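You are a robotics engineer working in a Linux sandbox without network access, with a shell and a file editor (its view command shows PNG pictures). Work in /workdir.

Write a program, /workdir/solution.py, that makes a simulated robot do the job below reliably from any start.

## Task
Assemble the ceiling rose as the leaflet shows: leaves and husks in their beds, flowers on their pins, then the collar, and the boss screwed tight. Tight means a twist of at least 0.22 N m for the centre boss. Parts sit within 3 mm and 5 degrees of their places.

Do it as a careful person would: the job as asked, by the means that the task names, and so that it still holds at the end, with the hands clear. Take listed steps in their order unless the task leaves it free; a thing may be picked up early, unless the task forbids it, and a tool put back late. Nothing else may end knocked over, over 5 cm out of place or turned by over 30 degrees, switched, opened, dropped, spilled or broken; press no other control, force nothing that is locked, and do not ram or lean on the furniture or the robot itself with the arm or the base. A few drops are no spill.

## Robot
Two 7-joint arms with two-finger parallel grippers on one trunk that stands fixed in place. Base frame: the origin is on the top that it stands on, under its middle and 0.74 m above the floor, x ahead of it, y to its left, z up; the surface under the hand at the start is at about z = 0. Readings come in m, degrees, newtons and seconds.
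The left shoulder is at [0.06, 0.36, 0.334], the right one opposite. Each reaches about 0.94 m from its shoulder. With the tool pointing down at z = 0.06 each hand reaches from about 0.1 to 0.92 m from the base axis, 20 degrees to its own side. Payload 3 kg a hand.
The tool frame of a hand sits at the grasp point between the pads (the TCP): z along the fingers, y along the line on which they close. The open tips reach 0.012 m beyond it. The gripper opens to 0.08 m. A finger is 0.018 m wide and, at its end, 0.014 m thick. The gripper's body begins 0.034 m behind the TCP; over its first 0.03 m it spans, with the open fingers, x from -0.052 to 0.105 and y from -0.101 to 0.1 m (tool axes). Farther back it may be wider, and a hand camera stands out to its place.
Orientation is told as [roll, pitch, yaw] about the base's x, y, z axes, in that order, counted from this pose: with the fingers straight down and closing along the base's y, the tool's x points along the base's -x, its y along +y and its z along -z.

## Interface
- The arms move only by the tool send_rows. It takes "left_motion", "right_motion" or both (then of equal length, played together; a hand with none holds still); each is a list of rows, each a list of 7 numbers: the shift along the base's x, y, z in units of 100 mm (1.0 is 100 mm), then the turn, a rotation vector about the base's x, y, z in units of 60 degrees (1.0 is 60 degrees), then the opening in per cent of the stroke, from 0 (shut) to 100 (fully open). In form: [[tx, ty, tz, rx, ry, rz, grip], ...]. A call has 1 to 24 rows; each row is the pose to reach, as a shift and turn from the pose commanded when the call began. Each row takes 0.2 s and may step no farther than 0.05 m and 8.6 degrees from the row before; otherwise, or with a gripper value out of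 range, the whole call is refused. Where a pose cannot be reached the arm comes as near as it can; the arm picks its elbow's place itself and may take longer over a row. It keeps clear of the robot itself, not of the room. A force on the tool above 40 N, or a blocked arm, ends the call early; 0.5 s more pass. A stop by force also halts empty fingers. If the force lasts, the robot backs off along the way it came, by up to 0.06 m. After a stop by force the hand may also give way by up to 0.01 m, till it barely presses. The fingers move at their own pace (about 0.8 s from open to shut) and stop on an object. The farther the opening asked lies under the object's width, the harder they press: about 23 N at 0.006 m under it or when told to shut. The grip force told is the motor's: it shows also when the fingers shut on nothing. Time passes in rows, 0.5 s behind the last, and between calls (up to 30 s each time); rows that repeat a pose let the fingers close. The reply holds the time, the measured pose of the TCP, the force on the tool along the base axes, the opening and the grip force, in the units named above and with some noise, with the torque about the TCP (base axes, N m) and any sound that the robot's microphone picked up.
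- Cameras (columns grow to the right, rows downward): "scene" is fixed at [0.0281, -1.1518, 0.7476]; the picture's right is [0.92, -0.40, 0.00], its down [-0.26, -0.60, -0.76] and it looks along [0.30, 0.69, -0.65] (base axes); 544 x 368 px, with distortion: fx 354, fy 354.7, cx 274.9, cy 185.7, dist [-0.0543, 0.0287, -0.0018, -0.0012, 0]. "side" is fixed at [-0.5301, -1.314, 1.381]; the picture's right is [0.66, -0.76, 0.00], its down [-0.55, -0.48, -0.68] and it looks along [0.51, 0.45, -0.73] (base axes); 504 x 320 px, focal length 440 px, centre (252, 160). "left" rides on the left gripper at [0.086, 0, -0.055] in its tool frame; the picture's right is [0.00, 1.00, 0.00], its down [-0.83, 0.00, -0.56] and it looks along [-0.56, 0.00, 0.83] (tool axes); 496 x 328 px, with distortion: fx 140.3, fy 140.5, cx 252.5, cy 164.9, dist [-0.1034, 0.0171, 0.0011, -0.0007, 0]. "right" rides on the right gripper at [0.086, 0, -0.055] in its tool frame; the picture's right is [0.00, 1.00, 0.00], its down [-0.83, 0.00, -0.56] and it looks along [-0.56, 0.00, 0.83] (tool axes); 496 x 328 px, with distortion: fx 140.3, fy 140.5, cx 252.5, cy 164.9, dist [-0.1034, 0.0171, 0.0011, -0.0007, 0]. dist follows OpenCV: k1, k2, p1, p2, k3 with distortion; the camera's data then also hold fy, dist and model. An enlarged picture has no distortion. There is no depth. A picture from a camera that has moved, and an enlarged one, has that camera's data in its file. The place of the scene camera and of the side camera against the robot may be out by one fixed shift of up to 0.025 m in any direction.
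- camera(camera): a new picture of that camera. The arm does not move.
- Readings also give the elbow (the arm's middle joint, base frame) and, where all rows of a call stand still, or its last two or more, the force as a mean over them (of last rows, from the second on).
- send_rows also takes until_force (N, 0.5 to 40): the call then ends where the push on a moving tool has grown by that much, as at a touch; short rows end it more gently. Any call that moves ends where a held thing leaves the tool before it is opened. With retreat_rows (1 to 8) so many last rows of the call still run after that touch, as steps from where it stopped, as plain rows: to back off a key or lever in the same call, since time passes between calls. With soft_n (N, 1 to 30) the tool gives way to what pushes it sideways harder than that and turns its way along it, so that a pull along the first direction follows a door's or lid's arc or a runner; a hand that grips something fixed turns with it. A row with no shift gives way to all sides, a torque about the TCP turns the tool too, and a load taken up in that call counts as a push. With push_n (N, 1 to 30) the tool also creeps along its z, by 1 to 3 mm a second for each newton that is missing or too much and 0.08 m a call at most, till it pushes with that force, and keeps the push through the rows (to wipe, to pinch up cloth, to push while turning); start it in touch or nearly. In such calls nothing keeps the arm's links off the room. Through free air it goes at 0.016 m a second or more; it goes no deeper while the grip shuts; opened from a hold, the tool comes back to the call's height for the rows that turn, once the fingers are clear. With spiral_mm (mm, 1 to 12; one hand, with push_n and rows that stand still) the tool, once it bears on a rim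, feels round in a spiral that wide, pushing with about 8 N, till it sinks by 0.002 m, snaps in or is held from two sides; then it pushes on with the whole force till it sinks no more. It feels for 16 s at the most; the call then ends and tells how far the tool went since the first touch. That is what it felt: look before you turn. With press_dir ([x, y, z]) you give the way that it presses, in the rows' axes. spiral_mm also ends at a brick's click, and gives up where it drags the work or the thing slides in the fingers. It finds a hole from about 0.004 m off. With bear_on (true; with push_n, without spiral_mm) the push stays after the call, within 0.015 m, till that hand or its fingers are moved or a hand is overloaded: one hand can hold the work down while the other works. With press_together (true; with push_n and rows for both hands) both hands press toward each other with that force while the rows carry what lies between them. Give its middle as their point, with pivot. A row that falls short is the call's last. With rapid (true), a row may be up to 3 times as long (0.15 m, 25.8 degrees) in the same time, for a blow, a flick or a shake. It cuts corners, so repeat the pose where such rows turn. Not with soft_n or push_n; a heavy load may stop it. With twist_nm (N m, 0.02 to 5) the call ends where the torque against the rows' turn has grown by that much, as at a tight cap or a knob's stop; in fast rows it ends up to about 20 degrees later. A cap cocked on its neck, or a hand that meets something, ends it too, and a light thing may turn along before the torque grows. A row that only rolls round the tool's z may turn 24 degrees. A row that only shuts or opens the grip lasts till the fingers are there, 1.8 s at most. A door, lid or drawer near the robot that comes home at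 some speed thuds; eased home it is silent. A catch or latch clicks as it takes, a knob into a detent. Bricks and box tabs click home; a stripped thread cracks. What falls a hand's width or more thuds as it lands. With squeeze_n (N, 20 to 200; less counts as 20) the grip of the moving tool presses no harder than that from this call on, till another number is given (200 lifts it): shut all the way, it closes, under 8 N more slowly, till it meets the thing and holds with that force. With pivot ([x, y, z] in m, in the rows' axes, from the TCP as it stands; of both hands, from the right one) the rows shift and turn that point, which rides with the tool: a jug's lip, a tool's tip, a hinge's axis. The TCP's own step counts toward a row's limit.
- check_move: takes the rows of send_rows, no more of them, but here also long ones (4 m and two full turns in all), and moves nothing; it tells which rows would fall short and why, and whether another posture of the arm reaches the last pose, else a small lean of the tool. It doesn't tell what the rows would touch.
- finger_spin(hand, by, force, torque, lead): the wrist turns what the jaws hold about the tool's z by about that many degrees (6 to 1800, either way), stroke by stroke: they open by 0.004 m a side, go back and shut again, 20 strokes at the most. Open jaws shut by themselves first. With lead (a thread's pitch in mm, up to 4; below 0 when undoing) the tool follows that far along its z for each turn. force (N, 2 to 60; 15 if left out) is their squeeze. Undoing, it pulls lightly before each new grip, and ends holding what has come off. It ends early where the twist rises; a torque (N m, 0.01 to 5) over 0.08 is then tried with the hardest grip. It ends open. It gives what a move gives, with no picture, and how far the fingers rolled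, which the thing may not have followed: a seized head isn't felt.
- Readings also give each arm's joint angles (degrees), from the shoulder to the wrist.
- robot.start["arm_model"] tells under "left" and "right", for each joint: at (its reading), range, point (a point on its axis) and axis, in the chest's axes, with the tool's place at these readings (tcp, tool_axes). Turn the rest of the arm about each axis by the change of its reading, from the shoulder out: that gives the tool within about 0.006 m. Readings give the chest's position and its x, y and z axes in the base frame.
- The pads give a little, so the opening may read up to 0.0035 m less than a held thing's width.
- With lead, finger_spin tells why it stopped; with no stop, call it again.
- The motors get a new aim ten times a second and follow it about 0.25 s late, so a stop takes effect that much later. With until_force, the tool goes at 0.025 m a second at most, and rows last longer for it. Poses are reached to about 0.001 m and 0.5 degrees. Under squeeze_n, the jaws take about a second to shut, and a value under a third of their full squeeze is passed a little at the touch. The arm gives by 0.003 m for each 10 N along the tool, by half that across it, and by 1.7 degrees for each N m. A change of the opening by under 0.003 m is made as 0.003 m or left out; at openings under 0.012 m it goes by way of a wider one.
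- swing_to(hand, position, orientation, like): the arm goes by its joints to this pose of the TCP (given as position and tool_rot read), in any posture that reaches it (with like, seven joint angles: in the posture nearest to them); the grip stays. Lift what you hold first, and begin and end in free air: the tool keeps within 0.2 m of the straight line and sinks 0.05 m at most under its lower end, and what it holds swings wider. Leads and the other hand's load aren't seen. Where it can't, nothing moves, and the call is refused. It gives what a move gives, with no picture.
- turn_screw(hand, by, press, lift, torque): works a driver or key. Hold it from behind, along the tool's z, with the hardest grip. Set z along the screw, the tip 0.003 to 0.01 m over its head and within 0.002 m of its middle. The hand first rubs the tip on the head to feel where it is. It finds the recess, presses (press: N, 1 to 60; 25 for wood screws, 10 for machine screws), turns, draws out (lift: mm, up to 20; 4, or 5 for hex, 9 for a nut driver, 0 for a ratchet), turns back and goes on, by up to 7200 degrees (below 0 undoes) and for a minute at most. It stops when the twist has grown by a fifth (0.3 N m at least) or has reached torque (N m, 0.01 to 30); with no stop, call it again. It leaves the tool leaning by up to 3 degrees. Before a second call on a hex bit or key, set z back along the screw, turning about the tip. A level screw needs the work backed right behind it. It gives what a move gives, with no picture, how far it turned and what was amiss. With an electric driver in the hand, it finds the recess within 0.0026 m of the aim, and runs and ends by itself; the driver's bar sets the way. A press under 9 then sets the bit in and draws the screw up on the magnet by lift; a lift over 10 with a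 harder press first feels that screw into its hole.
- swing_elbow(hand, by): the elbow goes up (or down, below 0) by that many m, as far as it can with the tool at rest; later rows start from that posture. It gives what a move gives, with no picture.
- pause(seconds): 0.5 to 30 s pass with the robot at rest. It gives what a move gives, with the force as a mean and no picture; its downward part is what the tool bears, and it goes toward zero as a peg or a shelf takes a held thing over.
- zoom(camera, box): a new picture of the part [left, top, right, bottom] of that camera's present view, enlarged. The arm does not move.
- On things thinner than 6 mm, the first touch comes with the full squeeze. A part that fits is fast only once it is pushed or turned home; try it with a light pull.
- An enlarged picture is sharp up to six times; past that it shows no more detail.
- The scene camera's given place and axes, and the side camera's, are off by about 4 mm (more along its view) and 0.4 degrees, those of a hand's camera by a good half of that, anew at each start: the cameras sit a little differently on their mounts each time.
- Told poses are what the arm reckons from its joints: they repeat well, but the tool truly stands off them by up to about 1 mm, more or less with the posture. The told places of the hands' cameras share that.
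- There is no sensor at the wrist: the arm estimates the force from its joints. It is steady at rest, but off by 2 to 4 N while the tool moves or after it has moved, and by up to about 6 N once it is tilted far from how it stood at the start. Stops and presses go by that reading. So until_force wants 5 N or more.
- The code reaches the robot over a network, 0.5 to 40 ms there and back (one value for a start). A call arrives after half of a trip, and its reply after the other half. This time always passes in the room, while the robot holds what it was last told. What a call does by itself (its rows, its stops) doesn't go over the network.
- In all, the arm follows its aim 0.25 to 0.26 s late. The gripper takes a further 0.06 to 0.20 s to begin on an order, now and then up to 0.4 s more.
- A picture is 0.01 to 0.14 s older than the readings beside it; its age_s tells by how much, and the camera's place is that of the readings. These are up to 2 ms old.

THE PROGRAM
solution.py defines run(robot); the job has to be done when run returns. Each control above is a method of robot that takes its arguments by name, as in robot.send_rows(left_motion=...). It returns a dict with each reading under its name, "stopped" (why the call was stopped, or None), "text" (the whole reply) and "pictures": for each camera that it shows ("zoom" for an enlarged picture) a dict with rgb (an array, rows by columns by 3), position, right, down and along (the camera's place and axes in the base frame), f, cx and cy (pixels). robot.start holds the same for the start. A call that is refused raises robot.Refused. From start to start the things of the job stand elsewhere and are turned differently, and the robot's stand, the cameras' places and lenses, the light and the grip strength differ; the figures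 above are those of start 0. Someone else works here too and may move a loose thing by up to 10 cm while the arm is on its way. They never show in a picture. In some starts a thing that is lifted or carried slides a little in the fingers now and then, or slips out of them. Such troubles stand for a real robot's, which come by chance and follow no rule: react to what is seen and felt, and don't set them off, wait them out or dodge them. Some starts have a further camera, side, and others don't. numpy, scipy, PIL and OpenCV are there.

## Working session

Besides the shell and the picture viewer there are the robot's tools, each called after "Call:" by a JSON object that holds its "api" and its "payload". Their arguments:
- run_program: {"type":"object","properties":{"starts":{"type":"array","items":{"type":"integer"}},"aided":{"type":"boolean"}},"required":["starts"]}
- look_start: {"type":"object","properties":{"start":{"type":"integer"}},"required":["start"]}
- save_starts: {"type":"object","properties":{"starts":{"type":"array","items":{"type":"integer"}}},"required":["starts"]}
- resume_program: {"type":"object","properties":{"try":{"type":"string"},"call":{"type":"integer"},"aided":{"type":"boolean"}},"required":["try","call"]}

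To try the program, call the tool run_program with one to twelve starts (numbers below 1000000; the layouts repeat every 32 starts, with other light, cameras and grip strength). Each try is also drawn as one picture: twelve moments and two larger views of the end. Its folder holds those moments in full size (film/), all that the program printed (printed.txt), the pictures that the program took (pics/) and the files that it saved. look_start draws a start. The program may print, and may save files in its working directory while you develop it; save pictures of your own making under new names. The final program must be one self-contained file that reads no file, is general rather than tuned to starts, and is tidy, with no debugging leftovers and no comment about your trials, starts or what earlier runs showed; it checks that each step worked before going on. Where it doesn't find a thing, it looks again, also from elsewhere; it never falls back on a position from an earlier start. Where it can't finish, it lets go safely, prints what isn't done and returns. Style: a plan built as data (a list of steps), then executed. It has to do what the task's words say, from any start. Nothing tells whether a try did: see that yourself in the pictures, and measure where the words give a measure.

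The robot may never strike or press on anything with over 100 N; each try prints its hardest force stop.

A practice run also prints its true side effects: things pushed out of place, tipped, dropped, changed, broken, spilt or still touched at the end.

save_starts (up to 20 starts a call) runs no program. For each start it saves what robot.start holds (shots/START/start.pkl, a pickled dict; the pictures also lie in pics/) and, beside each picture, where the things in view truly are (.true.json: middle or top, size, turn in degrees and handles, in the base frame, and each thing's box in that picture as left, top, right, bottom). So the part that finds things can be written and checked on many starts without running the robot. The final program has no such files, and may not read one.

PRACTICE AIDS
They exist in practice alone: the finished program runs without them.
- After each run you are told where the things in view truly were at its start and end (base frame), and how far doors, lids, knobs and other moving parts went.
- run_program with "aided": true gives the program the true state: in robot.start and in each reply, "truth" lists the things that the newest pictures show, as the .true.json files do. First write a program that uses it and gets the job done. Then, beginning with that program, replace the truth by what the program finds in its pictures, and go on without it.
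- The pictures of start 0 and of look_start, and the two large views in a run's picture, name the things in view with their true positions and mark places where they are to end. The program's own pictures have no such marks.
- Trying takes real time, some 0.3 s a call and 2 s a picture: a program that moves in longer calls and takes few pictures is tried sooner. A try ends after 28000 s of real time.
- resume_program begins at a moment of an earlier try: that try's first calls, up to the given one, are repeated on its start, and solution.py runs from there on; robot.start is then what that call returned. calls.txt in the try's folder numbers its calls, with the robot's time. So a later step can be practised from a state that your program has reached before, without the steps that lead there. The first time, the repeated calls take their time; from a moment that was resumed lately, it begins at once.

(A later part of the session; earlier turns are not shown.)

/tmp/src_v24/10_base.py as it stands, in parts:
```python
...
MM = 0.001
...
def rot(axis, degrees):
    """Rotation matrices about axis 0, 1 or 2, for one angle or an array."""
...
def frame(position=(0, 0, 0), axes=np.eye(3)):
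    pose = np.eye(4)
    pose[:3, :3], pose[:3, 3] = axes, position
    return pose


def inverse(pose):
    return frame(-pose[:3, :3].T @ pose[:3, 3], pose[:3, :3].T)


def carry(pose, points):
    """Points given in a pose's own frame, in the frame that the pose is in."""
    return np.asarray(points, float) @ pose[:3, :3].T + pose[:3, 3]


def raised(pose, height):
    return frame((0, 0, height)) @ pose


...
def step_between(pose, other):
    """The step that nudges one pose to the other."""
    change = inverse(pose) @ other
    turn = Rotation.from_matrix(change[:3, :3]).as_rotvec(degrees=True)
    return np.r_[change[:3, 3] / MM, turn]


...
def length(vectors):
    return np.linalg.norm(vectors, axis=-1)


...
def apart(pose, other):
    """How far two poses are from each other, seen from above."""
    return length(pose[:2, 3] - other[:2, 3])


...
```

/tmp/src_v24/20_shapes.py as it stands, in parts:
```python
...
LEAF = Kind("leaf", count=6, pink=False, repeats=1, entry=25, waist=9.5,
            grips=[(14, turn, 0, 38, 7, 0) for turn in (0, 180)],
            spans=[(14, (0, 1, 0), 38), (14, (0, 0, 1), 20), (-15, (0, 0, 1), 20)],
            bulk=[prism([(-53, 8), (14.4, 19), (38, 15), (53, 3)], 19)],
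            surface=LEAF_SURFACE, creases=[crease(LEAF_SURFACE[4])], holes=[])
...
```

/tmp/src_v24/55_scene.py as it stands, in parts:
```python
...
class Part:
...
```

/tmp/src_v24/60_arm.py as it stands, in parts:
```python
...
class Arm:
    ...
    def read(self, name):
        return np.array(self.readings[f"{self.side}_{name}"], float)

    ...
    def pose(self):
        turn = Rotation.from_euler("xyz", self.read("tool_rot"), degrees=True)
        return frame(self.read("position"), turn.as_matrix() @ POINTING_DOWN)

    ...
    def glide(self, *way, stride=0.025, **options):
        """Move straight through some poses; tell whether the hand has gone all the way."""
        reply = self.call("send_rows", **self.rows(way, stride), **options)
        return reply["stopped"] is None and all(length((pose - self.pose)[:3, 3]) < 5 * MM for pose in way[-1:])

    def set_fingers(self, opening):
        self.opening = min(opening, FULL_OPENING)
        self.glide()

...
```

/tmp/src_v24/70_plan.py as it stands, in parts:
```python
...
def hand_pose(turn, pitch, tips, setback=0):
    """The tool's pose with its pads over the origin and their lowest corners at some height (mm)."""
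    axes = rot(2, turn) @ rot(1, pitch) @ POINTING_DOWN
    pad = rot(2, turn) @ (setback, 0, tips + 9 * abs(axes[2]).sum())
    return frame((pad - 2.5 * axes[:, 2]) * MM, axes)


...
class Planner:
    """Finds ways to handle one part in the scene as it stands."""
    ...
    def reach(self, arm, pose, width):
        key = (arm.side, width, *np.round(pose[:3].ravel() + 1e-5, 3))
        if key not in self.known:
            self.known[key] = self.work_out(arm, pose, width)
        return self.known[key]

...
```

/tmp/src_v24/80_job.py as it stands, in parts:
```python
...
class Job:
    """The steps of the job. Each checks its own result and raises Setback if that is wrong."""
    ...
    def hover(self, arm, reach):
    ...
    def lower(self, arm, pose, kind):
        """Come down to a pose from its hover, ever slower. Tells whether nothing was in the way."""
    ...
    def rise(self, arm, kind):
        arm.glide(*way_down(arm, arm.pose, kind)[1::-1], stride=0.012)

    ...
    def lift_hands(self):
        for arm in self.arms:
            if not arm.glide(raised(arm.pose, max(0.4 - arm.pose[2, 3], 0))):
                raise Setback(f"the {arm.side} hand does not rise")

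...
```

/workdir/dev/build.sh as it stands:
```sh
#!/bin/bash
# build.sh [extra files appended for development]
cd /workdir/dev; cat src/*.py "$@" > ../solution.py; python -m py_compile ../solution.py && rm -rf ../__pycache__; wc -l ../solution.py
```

```bash
cd /workdir/dev; cat > exp15.py <<'E'


np.set_printoptions(suppress=True,precision=1,linewidth=200)
def run(robot):
    job=Job(robot);job.lift_hands();sc=job.scene;out=[]
    def truth(): return robot.camera(camera='left')['truth']
    T=robot.start['truth'];P=lambda t:frame((*t['centre'][:2],0),rot(2,t['yaw']))
    sc.plate=P([t for t in T if 'backplate' in t['name']][0]);sc.leaflet=frame((.522,sc.plate[1,3],0))
    arm=job.arms[0];home=np.array([.40,.52,0]);st=dict(at=home)
    def near():
        t=min([t for t in truth() if 'plaster leaf' in t['name']],key=lambda t:length(t['centre']-st['at']));st['at']=np.array(t['centre']);return t
    rng=np.random.default_rng(int(robot.start['pictures']['left']['rgb'].sum()))
    t=min([t for t in T if 'plaster leaf' in t['name']],key=lambda t:length(t['centre']-home))
    n=0
    for _ in range(200):
        if n>=26: break
        x,pitch,tips,turn,shift=[rng.choice(a) for a in ((14,14,14,0,-20,-40,32),(0,30,42,52,52,60),(3,3,3,7),(0,15,-15,30,-30,45,-45),(0,6,-6))]
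        if tips==7: x=14
        part=Part(LEAF,P(t));pl=Planner(sc,part,[])
        best=None
        for tn in (0,180):
            g=frame((x*MM,0,0))@hand_pose(tn,pitch,tips);axes=rot(2,turn)@g[:3,:3];on=frame(g[:3,3]+shift*MM*axes[:,1],axes)
            seen=carry(inverse(on),LEAF.corners+(0,0,LEAF.waist*MM));span=2*abs(seen[length(seen[:,::2])<.04,1]).max()
            r=span<.074 and pl.reach(arm,part.pose@on,span)
            if r and (not best or r.cost<best[0].cost): best=r,g
        if not best: continue
        r,g=best;n+=1
        try:
            job.hover(arm,r);t=near()
            if apart(P(t),part.pose)>.002: continue
            arm.set_fingers(r.opening);down=job.lower(arm,r.way[-1],LEAF);dz=(arm.pose-r.way[-1])[2,3]/MM;arm.set_fingers(0)
            gap=arm.read('finger_gap')/MM;due=arm.pose@inverse(g)
            arm.glide(raised(arm.pose,.04));t=near()
            out.append(f"x {x:3d} pitch {pitch:2d} tips {tips} turn {turn:3d} shift {shift:2d} way {'AB'[int(g[1,1]<0)]} down {int(down)} {dz:.0f} gap {gap:.1f} {arm.read('finger_gap')/MM:.1f} z {t['centre'][2]} tilt {t['tilt']} off {step_between(due,P(t))[[0,1,5]]}")
            if gap>5:
                sh=(home-st['at'])*(1,1,0)
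                arm.glide(frame(sh)@arm.pose);arm.glide(raised(arm.pose,-.04),stride=.005,until_force=8);st['at']=home
            arm.set_fingers(.06);job.rise(arm,LEAF);t=near()
        except Setback as e: out.append(str(e))
        open('out.txt','w').write('\n'.join(out)+'\n')
E
./build.sh exp15.py
```

```text
2024 ../solution.py
```

Call:
{"api": "run_program", "payload": {"starts": [200,40,104,8], "aided": true}}

```text
start 200: the program ran to its end; ended at 548 s after 413 calls; force stops 1, the hardest at 40 N; side effects: none; picture: runs/033_start200/film.png
truly, at the start (base frame, m): rose backplate middle [0.355, 0.185, 0.041], turned -90.0 degrees; long plaster leaf middle [0.183, 0.455, 0.01], turned 133.0 degrees; small plaster husk middle [0.536, -0.113, 0.011], turned -19.0 degrees; plaster flower middle [0.652, -0.095, 0.008], turned 83.0 degrees; long plaster leaf middle [0.248, 0.651, 0.01], turned -166.0 degrees; small plaster husk middle [0.353, -0.126, 0.011], turned -58.0 degrees; plaster flower middle [0.254, -0.173, 0.008], turned -34.0 degrees; long plaster leaf middle [0.229, 0.564, 0.01], turned 5.0 degrees; small plaster husk middle [0.569, -0.193, 0.011], turned 134.0 degrees; plaster flower middle [0.404, -0.045, 0.008], turned 153.0 degrees; long plaster leaf middle [0.386, 0.495, 0.01], turned -68.0 degrees; small plaster husk middle [0.141, 0.017, 0.011], turned -155.0 degrees; plaster flower middle [0.468, -0.01, 0.008], turned -40.0 degrees; long plaster leaf middle [0.558, 0.617, 0.01], turned -46.0 degrees; small plaster husk middle [0.479, -0.126, 0.011], turned 4.0 degrees; plaster flower middle [0.326, -0.067, 0.008], turned -73.0 degrees
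truly, at the end (base frame, m): rose backplate middle [0.355, 0.185, 0.041], turned -90.0 degrees; long plaster leaf middle [0.183, 0.455, 0.01], turned 133.0 degrees; small plaster husk middle [0.536, -0.113, 0.011], turned -19.0 degrees; plaster flower middle [0.652, -0.095, 0.008], turned 83.0 degrees; long plaster leaf middle [0.248, 0.651, 0.01], turned -166.0 degrees; small plaster husk middle [0.353, -0.126, 0.011], turned -58.0 degrees; plaster flower middle [0.254, -0.173, 0.008], turned -34.0 degrees; long plaster leaf middle [0.225, 0.558, 0.01], turned -5.0 degrees; small plaster husk middle [0.569, -0.193, 0.011], turned 134.0 degrees; plaster flower middle [0.404, -0.045, 0.008], turned 153.0 degrees; long plaster leaf middle [0.399, 0.52, 0.01], turned 179.0 degrees; small plaster husk middle [0.141, 0.017, 0.011], turned -155.0 degrees; plaster flower middle [0.468, -0.01, 0.008], turned -40.0 degrees; long plaster leaf middle [0.558, 0.617, 0.01], turned -46.0 degrees; small plaster husk middle [0.479, -0.126, 0.011], turned 4.0 degrees; plaster flower middle [0.326, -0.067, 0.008], turned -73.0 degrees

start 40: the program ran to its end; ended at 525 s after 414 calls; force stops 0; side effects: none; picture: runs/033_start40/film.png
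truly, at the start (base frame, m): rose backplate middle [0.355, 0.185, 0.041], turned -90.0 degrees; long plaster leaf middle [0.183, 0.455, 0.01], turned 133.0 degrees; small plaster husk middle [0.536, -0.113, 0.011], turned -19.0 degrees; plaster flower middle [0.652, -0.095, 0.008], turned 83.0 degrees; long plaster leaf middle [0.248, 0.651, 0.01], turned -166.0 degrees; small plaster husk middle [0.353, -0.126, 0.011], turned -58.0 degrees; plaster flower middle [0.254, -0.173, 0.008], turned -34.0 degrees; long plaster leaf middle [0.229, 0.564, 0.01], turned 5.0 degrees; small plaster husk middle [0.569, -0.193, 0.011], turned 134.0 degrees; plaster flower middle [0.404, -0.045, 0.008], turned 153.0 degrees; long plaster leaf middle [0.386, 0.495, 0.01], turned -68.0 degrees; small plaster husk middle [0.141, 0.017, 0.011], turned -155.0 degrees; plaster flower middle [0.468, -0.01, 0.008], turned -40.0 degrees; long plaster leaf middle [0.558, 0.617, 0.01], turned -46.0 degrees; small plaster husk middle [0.479, -0.126, 0.011], turned 4.0 degrees; plaster flower middle [0.326, -0.067, 0.008], turned -73.0 degrees
truly, at the end (base frame, m): rose backplate middle [0.355, 0.185, 0.041], turned -90.0 degrees; long plaster leaf middle [0.183, 0.455, 0.01], turned 133.0 degrees; small plaster husk middle [0.536, -0.113, 0.011], turned -19.0 degrees; plaster flower middle [0.652, -0.095, 0.008], turned 83.0 degrees; long plaster leaf middle [0.248, 0.651, 0.01], turned -166.0 degrees; small plaster husk middle [0.353, -0.126, 0.011], turned -58.0 degrees; plaster flower middle [0.254, -0.173, 0.008], turned -34.0 degrees; long plaster leaf middle [0.229, 0.564, 0.01], turned 5.0 degrees; small plaster husk middle [0.569, -0.193, 0.011], turned 134.0 degrees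; plaster flower middle [0.404, -0.045, 0.008], turned 153.0 degrees; long plaster leaf middle [0.401, 0.52, 0.01], turned 121.0 degrees; small plaster husk middle [0.141, 0.017, 0.011], turned -155.0 degrees; plaster flower middle [0.468, -0.01, 0.008], turned -40.0 degrees; long plaster leaf middle [0.558, 0.617, 0.01], turned -46.0 degrees; small plaster husk middle [0.479, -0.126, 0.011], turned 4.0 degrees; plaster flower middle [0.326, -0.067, 0.008], turned -73.0 degrees

start 104: the program ran to its end; ended at 543 s after 408 calls; force stops 1, the hardest at 40 N; side effects: none; picture: runs/033_start104/film.png
truly, at the start (base frame, m): rose backplate middle [0.355, 0.185, 0.041], turned -90.0 degrees; long plaster leaf middle [0.183, 0.455, 0.01], turned 133.0 degrees; small plaster husk middle [0.536, -0.113, 0.011], turned -19.0 degrees; plaster flower middle [0.652, -0.095, 0.008], turned 83.0 degrees; long plaster leaf middle [0.248, 0.651, 0.01], turned -166.0 degrees; small plaster husk middle [0.353, -0.126, 0.011], turned -58.0 degrees; plaster flower middle [0.254, -0.173, 0.008], turned -34.0 degrees; long plaster leaf middle [0.229, 0.564, 0.01], turned 5.0 degrees; small plaster husk middle [0.569, -0.193, 0.011], turned 134.0 degrees; plaster flower middle [0.404, -0.045, 0.008], turned 153.0 degrees; long plaster leaf middle [0.386, 0.495, 0.01], turned -68.0 degrees; small plaster husk middle [0.141, 0.017, 0.011], turned -155.0 degrees; plaster flower middle [0.468, -0.01, 0.008], turned -40.0 degrees; long plaster leaf middle [0.558, 0.617, 0.01], turned -46.0 degrees; small plaster husk middle [0.479, -0.126, 0.011], turned 4.0 degrees; plaster flower middle [0.326, -0.067, 0.008], turned -73.0 degrees
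truly, at the end (base frame, m): rose backplate middle [0.355, 0.185, 0.041], turned -90.0 degrees; long plaster leaf middle [0.183, 0.455, 0.01], turned 133.0 degrees; small plaster husk middle [0.536, -0.113, 0.011], turned -19.0 degrees; plaster flower middle [0.652, -0.095, 0.008], turned 83.0 degrees; long plaster leaf middle [0.248, 0.651, 0.01], turned -166.0 degrees; small plaster husk middle [0.353, -0.126, 0.011], turned -58.0 degrees; plaster flower middle [0.254, -0.173, 0.008], turned -34.0 degrees; long plaster leaf middle [0.229, 0.564, 0.01], turned 5.0 degrees; small plaster husk middle [0.569, -0.193, 0.011], turned 134.0 degrees; plaster flower middle [0.404, -0.045, 0.008], turned 153.0 degrees; long plaster leaf middle [0.401, 0.52, 0.01], turned -74.0 degrees; small plaster husk middle [0.141, 0.017, 0.011], turned -155.0 degrees; plaster flower middle [0.468, -0.01, 0.008], turned -40.0 degrees; long plaster leaf middle [0.558, 0.617, 0.01], turned -46.0 degrees; small plaster husk middle [0.479, -0.126, 0.011], turned 4.0 degrees; plaster flower middle [0.326, -0.067, 0.008], turned -73.0 degrees

start 8: the program ran to its end; ended at 532 s after 412 calls; force stops 1, the hardest at 40 N; side effects: none; picture: runs/033_start8/film.png
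truly, at the start (base frame, m): rose backplate middle [0.355, 0.185, 0.041], turned -90.0 degrees; long plaster leaf middle [0.183, 0.455, 0.01], turned 133.0 degrees; small plaster husk middle [0.536, -0.113, 0.011], turned -19.0 degrees; plaster flower middle [0.652, -0.095, 0.008], turned 83.0 degrees; long plaster leaf middle [0.248, 0.651, 0.01], turned -166.0 degrees; small plaster husk middle [0.353, -0.126, 0.011], turned -58.0 degrees; plaster flower middle [0.254, -0.173, 0.008], turned -34.0 degrees; long plaster leaf middle [0.229, 0.564, 0.01], turned 5.0 degrees; small plaster husk middle [0.569, -0.193, 0.011], turned 134.0 degrees; plaster flower middle [0.404, -0.045, 0.008], turned 153.0 degrees; long plaster leaf middle [0.386, 0.495, 0.01], turned -68.0 degrees; small plaster husk middle [0.141, 0.017, 0.011], turned -155.0 degrees; plaster flower middle [0.468, -0.01, 0.008], turned -40.0 degrees; long plaster leaf middle [0.558, 0.617, 0.01], turned -46.0 degrees; small plaster husk middle [0.479, -0.126, 0.011], turned 4.0 degrees; plaster flower middle [0.326, -0.067, 0.008], turned -73.0 degrees
truly, at the end (base frame, m): rose backplate middle [0.355, 0.185, 0.041], turned -90.0 degrees; long plaster leaf middle [0.183, 0.455, 0.01], turned 133.0 degrees; small plaster husk middle [0.536, -0.113, 0.011], turned -19.0 degrees; plaster flower middle [0.652, -0.095, 0.008], turned 83.0 degrees; long plaster leaf middle [0.248, 0.651, 0.01], turned -166.0 degrees; small plaster husk middle [0.353, -0.126, 0.011], turned -58.0 degrees; plaster flower middle [0.254, -0.173, 0.008], turned -34.0 degrees; long plaster leaf middle [0.229, 0.564, 0.01], turned 5.0 degrees; small plaster husk middle [0.569, -0.193, 0.011], turned 134.0 degrees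; plaster flower middle [0.404, -0.045, 0.008], turned 153.0 degrees; long plaster leaf middle [0.402, 0.519, 0.01], turned -50.0 degrees; small plaster husk middle [0.141, 0.017, 0.011], turned -155.0 degrees; plaster flower middle [0.468, -0.01, 0.008], turned -40.0 degrees; long plaster leaf middle [0.558, 0.617, 0.01], turned -46.0 degrees; small plaster husk middle [0.479, -0.126, 0.011], turned 4.0 degrees; plaster flower middle [0.326, -0.067, 0.008], turned -73.0 degrees
```

```bash
cd /workdir/runs; cat 033_*/out.txt | awk '{t=$8<0?-$8:$8; print $6,$2,t,$4,$0}' | sort -n -k1,1 -k2,2 -k3,3 -k4,4 | cut -d' ' -f5- | sed 's/pitch/p/;s/tips/t/;s/turn/tn/;s/shift/s/;s/way //;s/down/d/'
```

```text
x -40 p  0 t 3 tn   0 s  0 A d 1 -1 gap 22.0 22.0 z 0.049 tilt 0 off [-0.4 -0.5 -1.3]
x -40 p  0 t 3 tn   0 s  6 A d 1 0 gap 22.1 22.1 z 0.05 tilt 0 off [ 0.9 -2.5 -5.1]
x -40 p 30 t 3 tn   0 s  0 B d 1 0 gap 23.1 0.0 z 0.01 tilt 0 off [-10.1   0.5  -0.1]
x -40 p  0 t 3 tn -15 s -6 A d 1 -0 gap 21.1 21.1 z 0.049 tilt 0 off [3.5 4.8 7.8]
x -40 p 42 t 3 tn  15 s  6 B d 1 0 gap 0.0 0.0 z 0.01 tilt 0 off [44.7 11.2 10.2]
x -40 p 52 t 3 tn  15 s -6 A d 0 15 gap 0.0 0.0 z 0.01 tilt 0 off [  1.1  -5.4 -13.7]
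x -40 p 52 t 3 tn -15 s  6 B d 1 0 gap 18.2 18.2 z 0.049 tilt 1 off [10.3 -0.8 -1. ]
x -40 p 52 t 3 tn  30 s -6 A d 0 9 gap 0.0 0.0 z 0.01 tilt 0 off [ -5.9 -13.8 -19.9]
x -20 p  0 t 3 tn   0 s -6 B d 1 -1 gap 28.5 28.5 z 0.05 tilt 0 off [ 0.6  0.5 -2.7]
x -20 p  0 t 3 tn -15 s  0 A d 1 1 gap 28.5 28.5 z 0.049 tilt 0 off [0.7 1.8 8.1]
x -20 p 52 t 3 tn  15 s -6 A d 0 9 gap 0.0 0.0 z 0.01 tilt 0 off [ -0.8  -5.7 -11.7]
x -20 p 52 t 3 tn  15 s -6 A d 0 9 gap 0.0 0.0 z 0.01 tilt 0 off [-1.2 -5.  -9.8]
x -20 p 52 t 3 tn -15 s  0 A d 0 9 gap 0.0 0.0 z 0.01 tilt 0 off [-1.   5.7 13.3]
x -20 p 52 t 3 tn -15 s  6 A d 0 10 gap 0.0 0.0 z 0.01 tilt 0 off [-1.2  4.7 11.1]
x   0 p 30 t 3 tn  15 s -6 A d 1 -0 gap 36.8 36.6 z 0.05 tilt 180 off [-0.5  1.8 -9.9]
x   0 p 52 t 3 tn  15 s  0 A d 1 0 gap 36.4 36.4 z 0.049 tilt 0 off [-2.9  2.3 -9. ]
x   0 p 52 t 3 tn  15 s  6 A d 1 0 gap 36.8 36.8 z 0.049 tilt 180 off [-0.9  2.4 -9.8]
x   0 p  0 t 3 tn -30 s -6 B d 1 -0 gap 35.4 35.4 z 0.05 tilt 0 off [ 1.  -1.8  8.2]
x   0 p 42 t 3 tn  30 s -6 A d 1 1 gap 36.6 36.6 z 0.05 tilt 0 off [-7.   1.  -8.1]
x   0 p 52 t 3 tn -30 s  6 A d 1 0 gap 36.8 36.8 z 0.049 tilt 180 off [ 0.1 -1.5  7.9]
x  14 p  0 t 3 tn   0 s  6 A d 1 -0 gap 36.6 36.6 z 0.05 tilt 0 off [-0.8 -1.6  4. ]
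x  14 p 30 t 3 tn   0 s -6 B d 1 -0 gap 36.8 36.8 z 0.05 tilt 0 off [-1.6 -0.8  4.7]
x  14 p 42 t 3 tn   0 s  0 A d 1 0 gap 36.9 36.9 z 0.049 tilt 0 off [1.7 0.1 0.1]
x  14 p 52 t 3 tn   0 s -6 A d 1 1 gap 36.8 36.8 z 0.05 tilt 0 off [-0.6  0.7 -1.8]
x  14 p  0 t 3 tn  15 s  0 A d 1 0 gap 37.0 37.0 z 0.049 tilt 0 off [ 1.9  2.2 -8. ]
x  14 p  0 t 3 tn -15 s  0 B d 1 0 gap 36.7 36.7 z 0.05 tilt 0 off [ 0.3 -3.5 10.4]
x  14 p 30 t 3 tn  15 s -6 A d 1 -0 gap 37.0 37.0 z 0.049 tilt 0 off [-0.   1.8 -9. ]
x  14 p 30 t 3 tn  15 s -6 B d 0 4 gap 36.4 36.4 z 0.049 tilt 0 off [ 1.3  1.8 -9.8]
x  14 p 30 t 3 tn -15 s  0 B d 1 -0 gap 36.6 36.6 z 0.05 tilt 0 off [ 1.9 -1.7  8.9]
x  14 p 42 t 3 tn  15 s -6 A d 1 0 gap 37.0 37.0 z 0.05 tilt 0 off [-2.4  1.3 -9. ]
x  14 p 42 t 3 tn -15 s  0 A d 1 0 gap 37.0 37.0 z 0.049 tilt 0 off [-2.9 -1.9  7.1]
x  14 p 42 t 3 tn -15 s  6 B d 1 0 gap 36.6 36.6 z 0.049 tilt 0 off [-0.8 -3.1  9. ]
x  14 p 52 t 3 tn  15 s  0 A d 0 16 gap 0.0 0.0 z 0.01 tilt 0 off [ -0.4   3.2 -14.8]
x  14 p 52 t 3 tn  15 s  6 B d 0 3 gap 36.3 36.6 z 0.05 tilt 0 off [ 5.1  2.3 -8. ]
x  14 p  0 t 3 tn  30 s -6 B d 1 0 gap 36.7 36.7 z 0.05 tilt 0 off [  0.3   2.8 -10. ]
x  14 p 30 t 3 tn  30 s  0 A d 1 -0 gap 37.0 37.0 z 0.049 tilt 0 off [-1.8  2.5 -9.1]
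x  14 p 30 t 3 tn  30 s  0 B d 1 0 gap 36.4 36.4 z 0.05 tilt 0 off [ 3.2  1.3 -9.2]
x  14 p 30 t 3 tn  30 s -6 B d 1 -0 gap 36.7 0.0 z 0.01 tilt 0 off [ 5.1 12.5 -3. ]
x  14 p 30 t 3 tn -30 s  6 B d 1 -0 gap 36.9 36.9 z 0.049 tilt 0 off [ 1.5 -2.  10.1]
x  14 p 30 t 3 tn -30 s -6 B d 0 8 gap 0.0 0.0 z 0.01 tilt 0 off [79.9 -5.7 -4. ]
x  14 p 42 t 3 tn  30 s  6 A d 1 -0 gap 36.3 36.3 z 0.049 tilt 0 off [-7.   1.8 -8. ]
x  14 p 42 t 3 tn -30 s  0 A d 1 -0 gap 36.6 36.6 z 0.05 tilt 0 off [-7.2 -2.7  8.7]
x  14 p 42 t 3 tn -30 s  6 B d 1 -0 gap 36.7 36.7 z 0.05 tilt 1 off [ 6.7 -2.3  9. ]
x  14 p 42 t 3 tn -30 s  6 B d 1 0 gap 36.6 36.6 z 0.049 tilt 0 off [ 6.9 -1.9  8.9]
x  14 p 42 t 3 tn -30 s  6 B d 1 1 gap 36.3 36.3 z 0.05 tilt 2 off [ 6.9 -2.6  9. ]
x  14 p 42 t 3 tn -30 s -6 B d 1 -0 gap 36.7 36.7 z 0.05 tilt 0 off [ 4.8 -2.1  8.1]
x  14 p 52 t 3 tn  30 s  6 A d 1 -0 gap 36.6 36.6 z 0.049 tilt 0 off [-7.1  1.  -6.1]
x  14 p 52 t 3 tn -30 s -6 B d 1 -1 gap 36.4 36.4 z 0.05 tilt 1 off [ 6.7 -1.7  4.9]
x  14 p  0 t 3 tn  45 s  6 A d 1 -0 gap 35.7 35.7 z 0.05 tilt 0 off [-13.2   2.1  -7.9]
x  14 p  0 t 3 tn -45 s -6 A d 1 0 gap 35.6 35.6 z 0.049 tilt 180 off [-14.   -2.3   6.9]
x  14 p 30 t 3 tn -45 s  6 B d 1 0 gap 36.6 36.6 z 0.049 tilt 180 off [-9.2 -2.2  8.8]
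x  14 p 30 t 3 tn -45 s -6 A d 1 -0 gap 36.4 36.4 z 0.05 tilt 0 off [-13.3  -3.5   9.7]
x  14 p 52 t 3 tn  45 s  6 A d 0 15 gap 0.0 0.0 z 0.01 tilt 0 off [  5.1   4.3 -42.1]
x  14 p 52 t 3 tn -45 s  6 B d 0 3 gap 29.4 29.4 z 0.05 tilt 1 off [30.3  0.3  1.8]
x  14 p 52 t 3 tn -45 s  6 B d 1 0 gap 36.1 36.1 z 0.05 tilt 0 off [11.4 -1.8  6.9]
x  32 p 52 t 3 tn   0 s  6 A d 1 0 gap 0.0 0.0 z 0.01 tilt 0 off [-47.9   2.1  -2.9]
x  32 p 42 t 3 tn  15 s  0 B d 0 3 gap 32.2 31.6 z 0.049 tilt 2 off [-2.7  3.1 -7. ]
x  32 p 42 t 3 tn  15 s  6 A d 1 0 gap 0.0 0.0 z 0.01 tilt 0 off [-36.3  -1.1   4. ]
x  32 p 52 t 3 tn  15 s -6 A d 1 0 gap 0.0 0.0 z 0.01 tilt 0 off [-36.1 -14.2  19.9]
x  32 p 52 t 3 tn  15 s -6 B d 0 14 gap 0.0 0.0 z 0.01 tilt 0 off [ -0.9   5.8 -12.9]
x  32 p 52 t 3 tn -15 s  6 B d 0 15 gap 27.7 0.0 z 0.01 tilt 0 off [ 1.3 -7.4 12.4]
x  32 p 52 t 3 tn -15 s -6 A d 1 -0 gap 0.0 0.0 z 0.01 tilt 0 off [-28.1  19.4 -25.1]
x  32 p 42 t 3 tn -30 s -6 A d 1 1 gap 0.0 0.0 z 0.01 tilt 0 off [-46.6  11.4 -15.1]
x  32 p 52 t 3 tn  30 s  0 B d 1 0 gap 33.4 0.0 z 0.01 tilt 180 off [-13.9  47.   -9.4]
x  32 p 52 t 3 tn  30 s  0 B d 1 0 gap 37.3 0.0 z 0.01 tilt 0 off [ -5.1  19.8 -30.7]
x  32 p 52 t 3 tn -30 s -6 A d 1 -0 gap 0.0 0.0 z 0.01 tilt 0 off [-45.4   6.3  -7. ]
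x  32 p 52 t 3 tn -30 s -6 A d 1 -0 gap 31.8 31.8 z 0.049 tilt 180 off [-8.1 -1.1  2.9]
x  14 p  0 t 7 tn   0 s  0 A d 1 -0 gap 36.8 36.8 z 0.05 tilt 0 off [ 0.2  0.2 -0.2]
x  14 p  0 t 7 tn   0 s  0 A d 1 0 gap 37.0 0.0 z 0.01 tilt 0 off [ 1.2 -0.5 -0. ]
x  14 p 42 t 7 tn   0 s  0 A d 1 0 gap 36.6 36.6 z 0.05 tilt 0 off [ 0.3  0.2 -0.3]
x  14 p 52 t 7 tn   0 s  6 A d 1 0 gap 37.0 37.0 z 0.049 tilt 0 off [-0.2 -0.8  3. ]
x  14 p 52 t 7 tn   0 s  6 B d 1 -0 gap 36.4 36.4 z 0.049 tilt 0 off [ 1.7  0.  -4.6]
x  14 p 52 t 7 tn   0 s -6 B d 1 -0 gap 36.4 36.4 z 0.05 tilt 0 off [ 2.4 -1.4  5. ]
x  14 p  0 t 7 tn  15 s  6 A d 1 0 gap 37.0 37.0 z 0.049 tilt 0 off [ -0.1   2.2 -10.1]
x  14 p  0 t 7 tn  15 s -6 A d 1 1 gap 36.9 36.9 z 0.049 tilt 0 off [ -0.3   2.9 -10. ]
x  14 p  0 t 7 tn  15 s -6 B d 1 -0 gap 36.7 36.7 z 0.05 tilt 0 off [ -0.2   1.6 -10.4]
x  14 p  0 t 7 tn  15 s -6 B d 1 -0 gap 36.8 36.8 z 0.049 tilt 0 off [ -1.    2.2 -10.2]
x  14 p  0 t 7 tn -15 s -6 B d 1 -0 gap 36.8 36.6 z 0.05 tilt 180 off [ 0.4 -2.8  9.3]
x  14 p  0 t 7 tn -15 s -6 B d 1 1 gap 36.4 36.4 z 0.049 tilt 0 off [-0.5 -2.  10. ]
x  14 p 30 t 7 tn -15 s -6 B d 1 0 gap 36.3 36.3 z 0.049 tilt 0 off [ 4.9 -1.6  7.1]
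x  14 p 42 t 7 tn  15 s -6 B d 1 0 gap 36.7 36.7 z 0.049 tilt 0 off [ 1.   1.5 -9.8]
x  14 p 52 t 7 tn  15 s -6 B d 1 0 gap 36.6 36.6 z 0.049 tilt 0 off [  2.7   2.5 -10. ]
x  14 p 52 t 7 tn -15 s  0 A d 1 0 gap 37.0 37.0 z 0.049 tilt 0 off [-1.  -1.7  7.8]
x  14 p 52 t 7 tn -15 s  6 B d 1 1 gap 36.6 36.6 z 0.049 tilt 1 off [ 1.7 -2.5  9.9]
x  14 p  0 t 7 tn  30 s -6 B d 1 0 gap 37.0 37.0 z 0.05 tilt 0 off [  2.5   3.9 -11. ]
x  14 p  0 t 7 tn -30 s  6 B d 1 0 gap 36.7 36.7 z 0.049 tilt 3 off [ 1.9 -3.2  9.1]
x  14 p 30 t 7 tn  30 s  0 A d 1 0 gap 36.3 36.3 z 0.049 tilt 0 off [-8.8  1.5 -7.1]
x  14 p 30 t 7 tn -30 s  0 B d 1 0 gap 36.1 36.1 z 0.049 tilt 0 off [ 7.3 -1.1  7.1]
x  14 p 52 t 7 tn  30 s  0 A d 1 0 gap 36.3 36.3 z 0.049 tilt 0 off [-7.9  1.3 -6. ]
x  14 p 52 t 7 tn  30 s -6 A d 1 1 gap 36.4 36.4 z 0.049 tilt 180 off [-9.6  2.1 -8.9]
x  14 p 52 t 7 tn -30 s  6 B d 1 -0 gap 36.2 36.2 z 0.05 tilt 178 off [ 9.  -2.   6.7]
x  14 p 52 t 7 tn -30 s  6 B d 1 -0 gap 36.4 36.4 z 0.05 tilt 0 off [ 7.3 -2.5  7.9]
x  14 p 52 t 7 tn -30 s  6 B d 1 1 gap 36.0 36.0 z 0.049 tilt 1 off [ 8.1 -0.9  6. ]
x  14 p  0 t 7 tn  45 s  6 A d 1 0 gap 36.0 36.0 z 0.05 tilt 0 off [-13.9   2.   -7.1]
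x  14 p  0 t 7 tn -45 s  6 B d 1 1 gap 36.2 36.2 z 0.049 tilt 0 off [-12.2  -2.1   9. ]
x  14 p 42 t 7 tn  45 s  6 A d 1 0 gap 30.0 0.0 z 0.01 tilt 180 off [-83.1 -84.4  83.7]
x  14 p 52 t 7 tn  45 s  6 A d 1 0 gap 0.0 0.0 z 0.01 tilt 180 off [ -44.9   89.4 -113.3]
x  14 p 52 t 7 tn  45 s -6 B d 1 -0 gap 0.0 0.0 z 0.01 tilt 0 off [91.1 -2.8 -7.3]
x  14 p 52 t 7 tn  45 s -6 B d 1 -0 gap 23.9 23.9 z 0.049 tilt 0 off [44.   1.1  2.9]
x  14 p 52 t 7 tn  45 s -6 B d 1 0 gap 26.9 26.9 z 0.049 tilt 0 off [34.4  0.6  1. ]
x  14 p 52 t 7 tn -45 s  6 B d 0 2 gap 31.9 31.9 z 0.049 tilt 0 off [17.9 -0.7 -0.3]
x  14 p 52 t 7 tn -45 s  6 B d 0 5 gap 0.0 0.0 z 0.01 tilt 0 off [15.2 -1.4 10.9]
x  14 p 52 t 7 tn -45 s  6 B d 1 0 gap 30.0 29.7 z 0.049 tilt 1 off [26.1 -0.3 -4.9]
x  14 p 52 t 7 tn -45 s  6 B d 1 1 gap 28.8 28.8 z 0.049 tilt 1 off [28.6  0.   0.1]
```

```bash
cd /workdir/runs; grep -h -A7 ROUGH 02[1-7]_*/trace.txt | grep -E "ROUGH|shut|PRINT| load " | cut -c1-150 | head -70; grep -l ROUGH 02[1-7]_*/trace.txt | tr '\n' ' '
```

```text
2294s #1068 == husk right [ 296.8 -825.8] -> [ 403.3 -170.2    2.8] pitch 42 ASKEW 91 w38 ROUGH cost 13.5
2318s #1076  shut 38.0 23.7
2321s #1078  load p146 True [ 0.4 -0.2 -0.  -0.8 -0.2  0.8] gap 38.0
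956s #590 == husk right [ 282.3 -438.7] -> [ 444.3 -211.9   21.3] pitch 60 ASKEW 90 w22 ROUGH cost 53.4
983s #598  shut 21.1 31.6
986s #600  load p95 True [-0.3  1.   0.7 -0.5  0.3  0.2] gap 21.1
1040s #631 == husk right [ 445.6 -279.5] -> [ 284.3 -131.9   33.7] pitch 20 ASKEW 96 w22 ROUGH cost 53.9
1068s #640  shut 21.4 31.6
1071s #642  load p103 True [ 0.1  0.2  0.9  0.3  0.3 -0.7] gap 21.4
1100s #660 == husk left [ 280.7 -127.6] -> [ 283.2 -137.6    9.1] pitch -10 ASKEW 90 w38 ROUGH cost 22.2
1132s #669  shut 37.8 32.0
1134s #671  load p107 True [-0.1 -0.7 -0.1  2.7 -1.  15.6] gap 37.8
1274s #743 == husk right [ 398.  -774.5] -> [515.7 -91.9  32.8] pitch 52 ASKEW 90 w22 ROUGH cost 50.2
1296s #751  shut 21.1 31.8
1299s #753  load p121 True [ 0.2  0.6 -0.1 -7.1  0.2  5.3] gap 21.1
1332s #772 == husk left [ 470.  -241.1] -> [437.3 -21.   10.1] pitch -20 ASKEW 97 w38 ROUGH cost 22.4
1358s #781  shut 37.4 32.2
1361s #783  load p125 True [ 1.  -1.7 -0.8  7.1 -0.5 20.4] gap 37.4
1588s #925 == flower right [ 409.  -243.7] -> [ 286.9 -134.6   21.8] pitch -30 ASKEW 179 w33 ROUGH cost 61.9
1622s #933  shut 32.0 32.2
1625s #935  load p154 True [2.4 0.4 0.7 0.3 0.5 0.1] gap 32.0
1657s #956 == flower left [ 271.5 -121.3] -> [ 283.3 -136.7    8. ] pitch -10 ASKEW 88 w33 ROUGH cost 12.0
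1686s #965  shut 30.099999999999998 32.1
1689s #967  load p158 True [ 1.7 -0.2  0.7 -0.4 -1.  -2.3] gap 30.099999999999998
201s #140 == leaf right [ 382.1 -321.9] -> [560.  -78.5   1.3] pitch 30 ASKEW 1 w38 ROUGH cost 5.8
227s #148  shut 37.0 22.5
230s #150  load p34 True [-0.7  0.6  1.2  0.1  0.6 -0.2] gap 37.0
407s #265 == leaf right [238.2   5.3] -> [ 391.8 -118.4   45.5] pitch -30 ASKEW 179 w38 ROUGH cost 21.6
441s #274  shut 37.199999999999996 21.8
444s #276  load p55 True [-1.7 -0.5  2.6  1.3 -0.3  2.1] gap 37.199999999999996
745s #471 == husk left [ 280.9 -284.8] -> [ 400. -158.    0.] pitch 0 ASKEW 1 w38 ROUGH cost 4.6
778s #482  shut 37.6 22.0
781s #484  load p94 True [ 2.5 -0.8  0.3  0.   1.  -0.3] gap 37.6
833s #520 == husk left [ 410.8 -132.8] -> [ 403.  -156.2    2.9] pitch -20 ASKEW 89 w38 ROUGH cost 13.3
866s #529  shut 38.0 21.4
868s #531  load p100 True [ 2.9 -0.7 -2.4  7.5 -1.8 21.6] gap 38.0
228s #162 == leaf left [ 349.6 -152.4] -> [440.  -33.8   1.7] pitch 10 ASKEW 0 w38 ROUGH cost 4.3
262s #171  shut 36.7 44.3
264s #173  load p39 True [ 1.4  1.1  1.7 -0.1  0.5  0.3] gap 36.7
431s #292 == leaf left [126.3  73.9] -> [400.    5.5   0. ] pitch 20  ROUGH cost 10.2
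453s #303  shut 36.5 43.6
456s #305 PRINT fit leaf 6: a leaf has slipped out of the fingers
887s #582 == flower right [ 511.3 -600.3] -> [400.  -30.9   5.9] pitch -20 ASKEW 89 w33 ROUGH cost 10.2
919s #590  shut 30.0 44.5
922s #592  load p117 True [ 2.   0.2  0.3  2.  -1.6  5.6] gap 30.0
1136s #708 == flower right [ 411.9 -591.8] -> [396.2 -27.6  43.1] pitch -30 ASKEW 180 w33 ROUGH cost 62.1
1166s #716  shut 30.7 43.8
1169s #718  load p138 True [ 1.9  0.2  1.3 -0.9  0.2 -1.5] gap 30.7
1200s #737 == flower right [417.  -53.3] -> [396.2 -27.7  43.1] pitch -30 ASKEW 180 w33 ROUGH cost 62.4
1226s #745  shut 31.0 44.2
1229s #747  load p142 True [ 2.1  0.6  1.2 -0.4  0.4 -0.6] gap 31.0
1261s #770 == flower right [433.3 -10.1] -> [400.  -31.5   5.9] pitch -20 ASKEW 89 w33 ROUGH cost 10.5
1284s #778  shut 29.7 44.0
1287s #780  load p146 True [ 1.7  0.8  0.9  0.6 -0.6  1.6] gap 29.7
419s #285 == leaf left [163.8 466.4] -> [400.  480.3   0. ] pitch 52  ROUGH cost 15.6
445s #294  shut 36.6 36.1
448s #296  load p65 True [ 3.  -0.2  3.7 -4.9  0.1  3.9] gap 36.6
581s #384 == husk left [ 198.8 -112.5] -> [475.5  32.7  19. ] pitch -10 ASKEW 179 w38 ROUGH cost 66.9
609s #393  shut 37.5 35.9
611s #395  load p81 True [-0.9  0.5  0.4 -0.1 -0.  -0.3] gap 37.5
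640s #413 == husk left [469.9  26.8] -> [320.   -5.2  32.6] pitch 20 ASKEW 93 w38 ROUGH cost 47.7
667s #421  shut 37.8 36.0
670s #423  load p85 True [ 0.4  1.1 -0.5 -2.1 -0.1  5.3] gap 37.8
698s #441 == husk left [314.9 -13.6] -> [321.5  -2.2   2.6] pitch 42 ASKEW 89 w38 ROUGH cost 14.7
723s #449  shut 38.1 36.3
726s #451  load p89 True [-0.7  1.8 -0.6 -1.3  0.8  1.3] gap 38.1
824s #513 == husk left [269.5  70.2] -> [289.1 -44.   18.9] pitch -30 ASKEW 176 w19 ROUGH cost 57.7
857s #521  shut 18.0 36.6
860s #523  load p100 True [ 2.  -0.3  0.6  2.   0.4  3.2] gap 18.0
893s #542 == husk left [290.7 -44.6] -> [284.4 -41.3   9.2] pitch -10 ASKEW 89 w19 ROUGH cost 10.5
021_start10/trace.txt 021_start11/trace.txt 021_start14/trace.txt 021_start18/trace.txt 021_start2/trace.txt 021_start21/trace.txt 021_start4/trace.txt 021_start9/trace.txt 022_start10/trace.txt 022_start25/trace.txt 022_start32/trace.txt 022_start58/trace.txt 025_start100/trace.txt 025_start103/trace.txt 025_start12/trace.txt 025_start24/trace.txt 025_start32/trace.txt 025_start58/trace.txt 027_start104/trace.txt 027_start112/trace.txt 027_start114/trace.txt 027_start119/trace.txt 027_start127/trace.txt 027_start99/trace.txt 
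```

```bash
cd /workdir/dev; cat ed.py; cat t42.py; cat /workdir/runs/02[1-7]_*/trace.txt | grep PRINT | sed 's/.*PRINT //; s/^[^:]*: //' | sort | uniq -c | sort -rn | head -30
```

```text
def sub(f,*pairs):
    p='/workdir/dev/'+(f if f.endswith('.py') else 'src/'+f+'.py');s=open(p).read()
    for a,b in zip(pairs[::2],pairs[1::2]):
        if isinstance(a,tuple):
            i=s.index(a[0]);j=s.index(a[1],i+1) if a[1] else len(s);s=s[:i]+b+s[j:]
        else:
            assert s.count(a)==1,(s.count(a),a);s=s.replace(a,b)
    open(p,'w').write(s)
from dv import *
import re
own=np.concatenate([[l]*len(LINK_BALLS[l]) for l in range(2,7)]+[[7]*len(HAND_BALLS)])
def report(side,q):
    P=link_poses(side,q);outer=np.concatenate([arm_balls(P,range(2,7)),carry_balls(P[6],HAND_BALLS)]);col=arm_balls(P,range(2))
    s=''
    for l in range(4,8):
        b=outer[own==l];g=[clearance(b,[S])/MM for S in ROBOT_STAND]
        s+=f' L{l}: stand{np.argmin(g)} {min(g):3.0f} col {ball_gap(b,col[:5])/MM:3.0f},{ball_gap(b,col[5:9])/MM:3.0f} |'
    g=[clearance(carry_balls(P[6],finger_balls(.053)),[S])/MM for S in ROBOT_STAND]
    return s+f' F{np.argmin(g)} {min(g):.0f}'
for f in sorted(glob.glob('../runs/02[57]_*/trace.txt')):
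    if '025_start24' in f: continue
    T=open(f).read().split('\n');last=None
    for l in T:
        m=re.search(r'== (\w+) \w+ \[ *(\S+) +(\S+?) *\]',l)
        if m: last=m
        m=re.search(r"SHORT.*\(row (\d).*short by ([\d.]+) m.*(\{.*\})",l)
        if m and int(m[1])>2:
            (side,(q,p)),=eval(m[3]).items();H=link_poses(side,np.array(q))[6];arm=Arm(None,side,{});pose=raised(H,-HOVER)
            for _ in range(9): pose=frame((H-way_down(arm,pose,FLOWER)[0])[:3,3])@pose
            W=way_down(arm,pose,FLOWER);arm.readings={side+'_position':H[:3,3],side+'_tool_rot':Rotation.from_matrix(H[:3,:3]@POINTING_DOWN).as_euler('xyz',degrees=True)}
            R=np.array(arm.rows(W)[side+'_motion'])[:,:3]/10;k=int(m[1])-1
            stop=frame(R[k]-unit(R[k]-R[k-1])*float(m[2]))@H;qq=follow(side,[q],stop)[0][0]
            print(f[8:20],last[1],side[0],f'{(stop-pose)[2,3]/MM:3.0f} q4 {qq[3]:.0f}',report(side,qq))
     32 The rose is assembled.
     30 a leaf has slipped out of the fingers
     27 the left arm does not reach down there
     16 a husk has slipped out of the fingers
     11 no flower was to be had
     10 the right arm finds no free way
     10 the leaf does not go into its place
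     10 a flower has slipped out of the fingers
      9 a husk has escaped the fingers
      8 the right arm does not reach down there
      7 a flower has escaped the fingers
      6 no husk was to be had
      5 the plate is not where it was
      4 a flower does not sit in its place
      3 too few views of the plate to check a camera's mount
      3 no hand reaches the boss from above
      3 a flower is not where it was
      3 a collar has slipped out of the fingers
      3 FAILED check leaves, husks and flowers
      2 a leaf has escaped the fingers
      2 a husk does not sit in its place
      2 a flower has to be taken another way
      2 a collar does not sit in its place
      2 FAILED fit husk 6
      2 FAILED check the whole rose
      1 the left arm finds no free way
      1 the boss is not tight on the collar
      1 spin 2.25  [ 321.3 -407.9   87.5] 6.0 [  54.4   72.1   35.2   48.2  -34.9   62.1 -190.7] 0.056 [-0.1  0.1  0.2]
      1 spin 2.25  [ 320.7 -406.3   95. ] 6.1 [  54.    70.4   34.7   50.4  -34.5   61.5 -189.5] 0.0554 [ 0.1 -0.3  0.1]
      1 spin 2.25  [ 320.3 -407.3   91.4] 6.2 [  54.    71.8   35.8   48.5  -34.5   62.4 -190.6] 0.0554 [ 0.2 -0.1  0.1]
```

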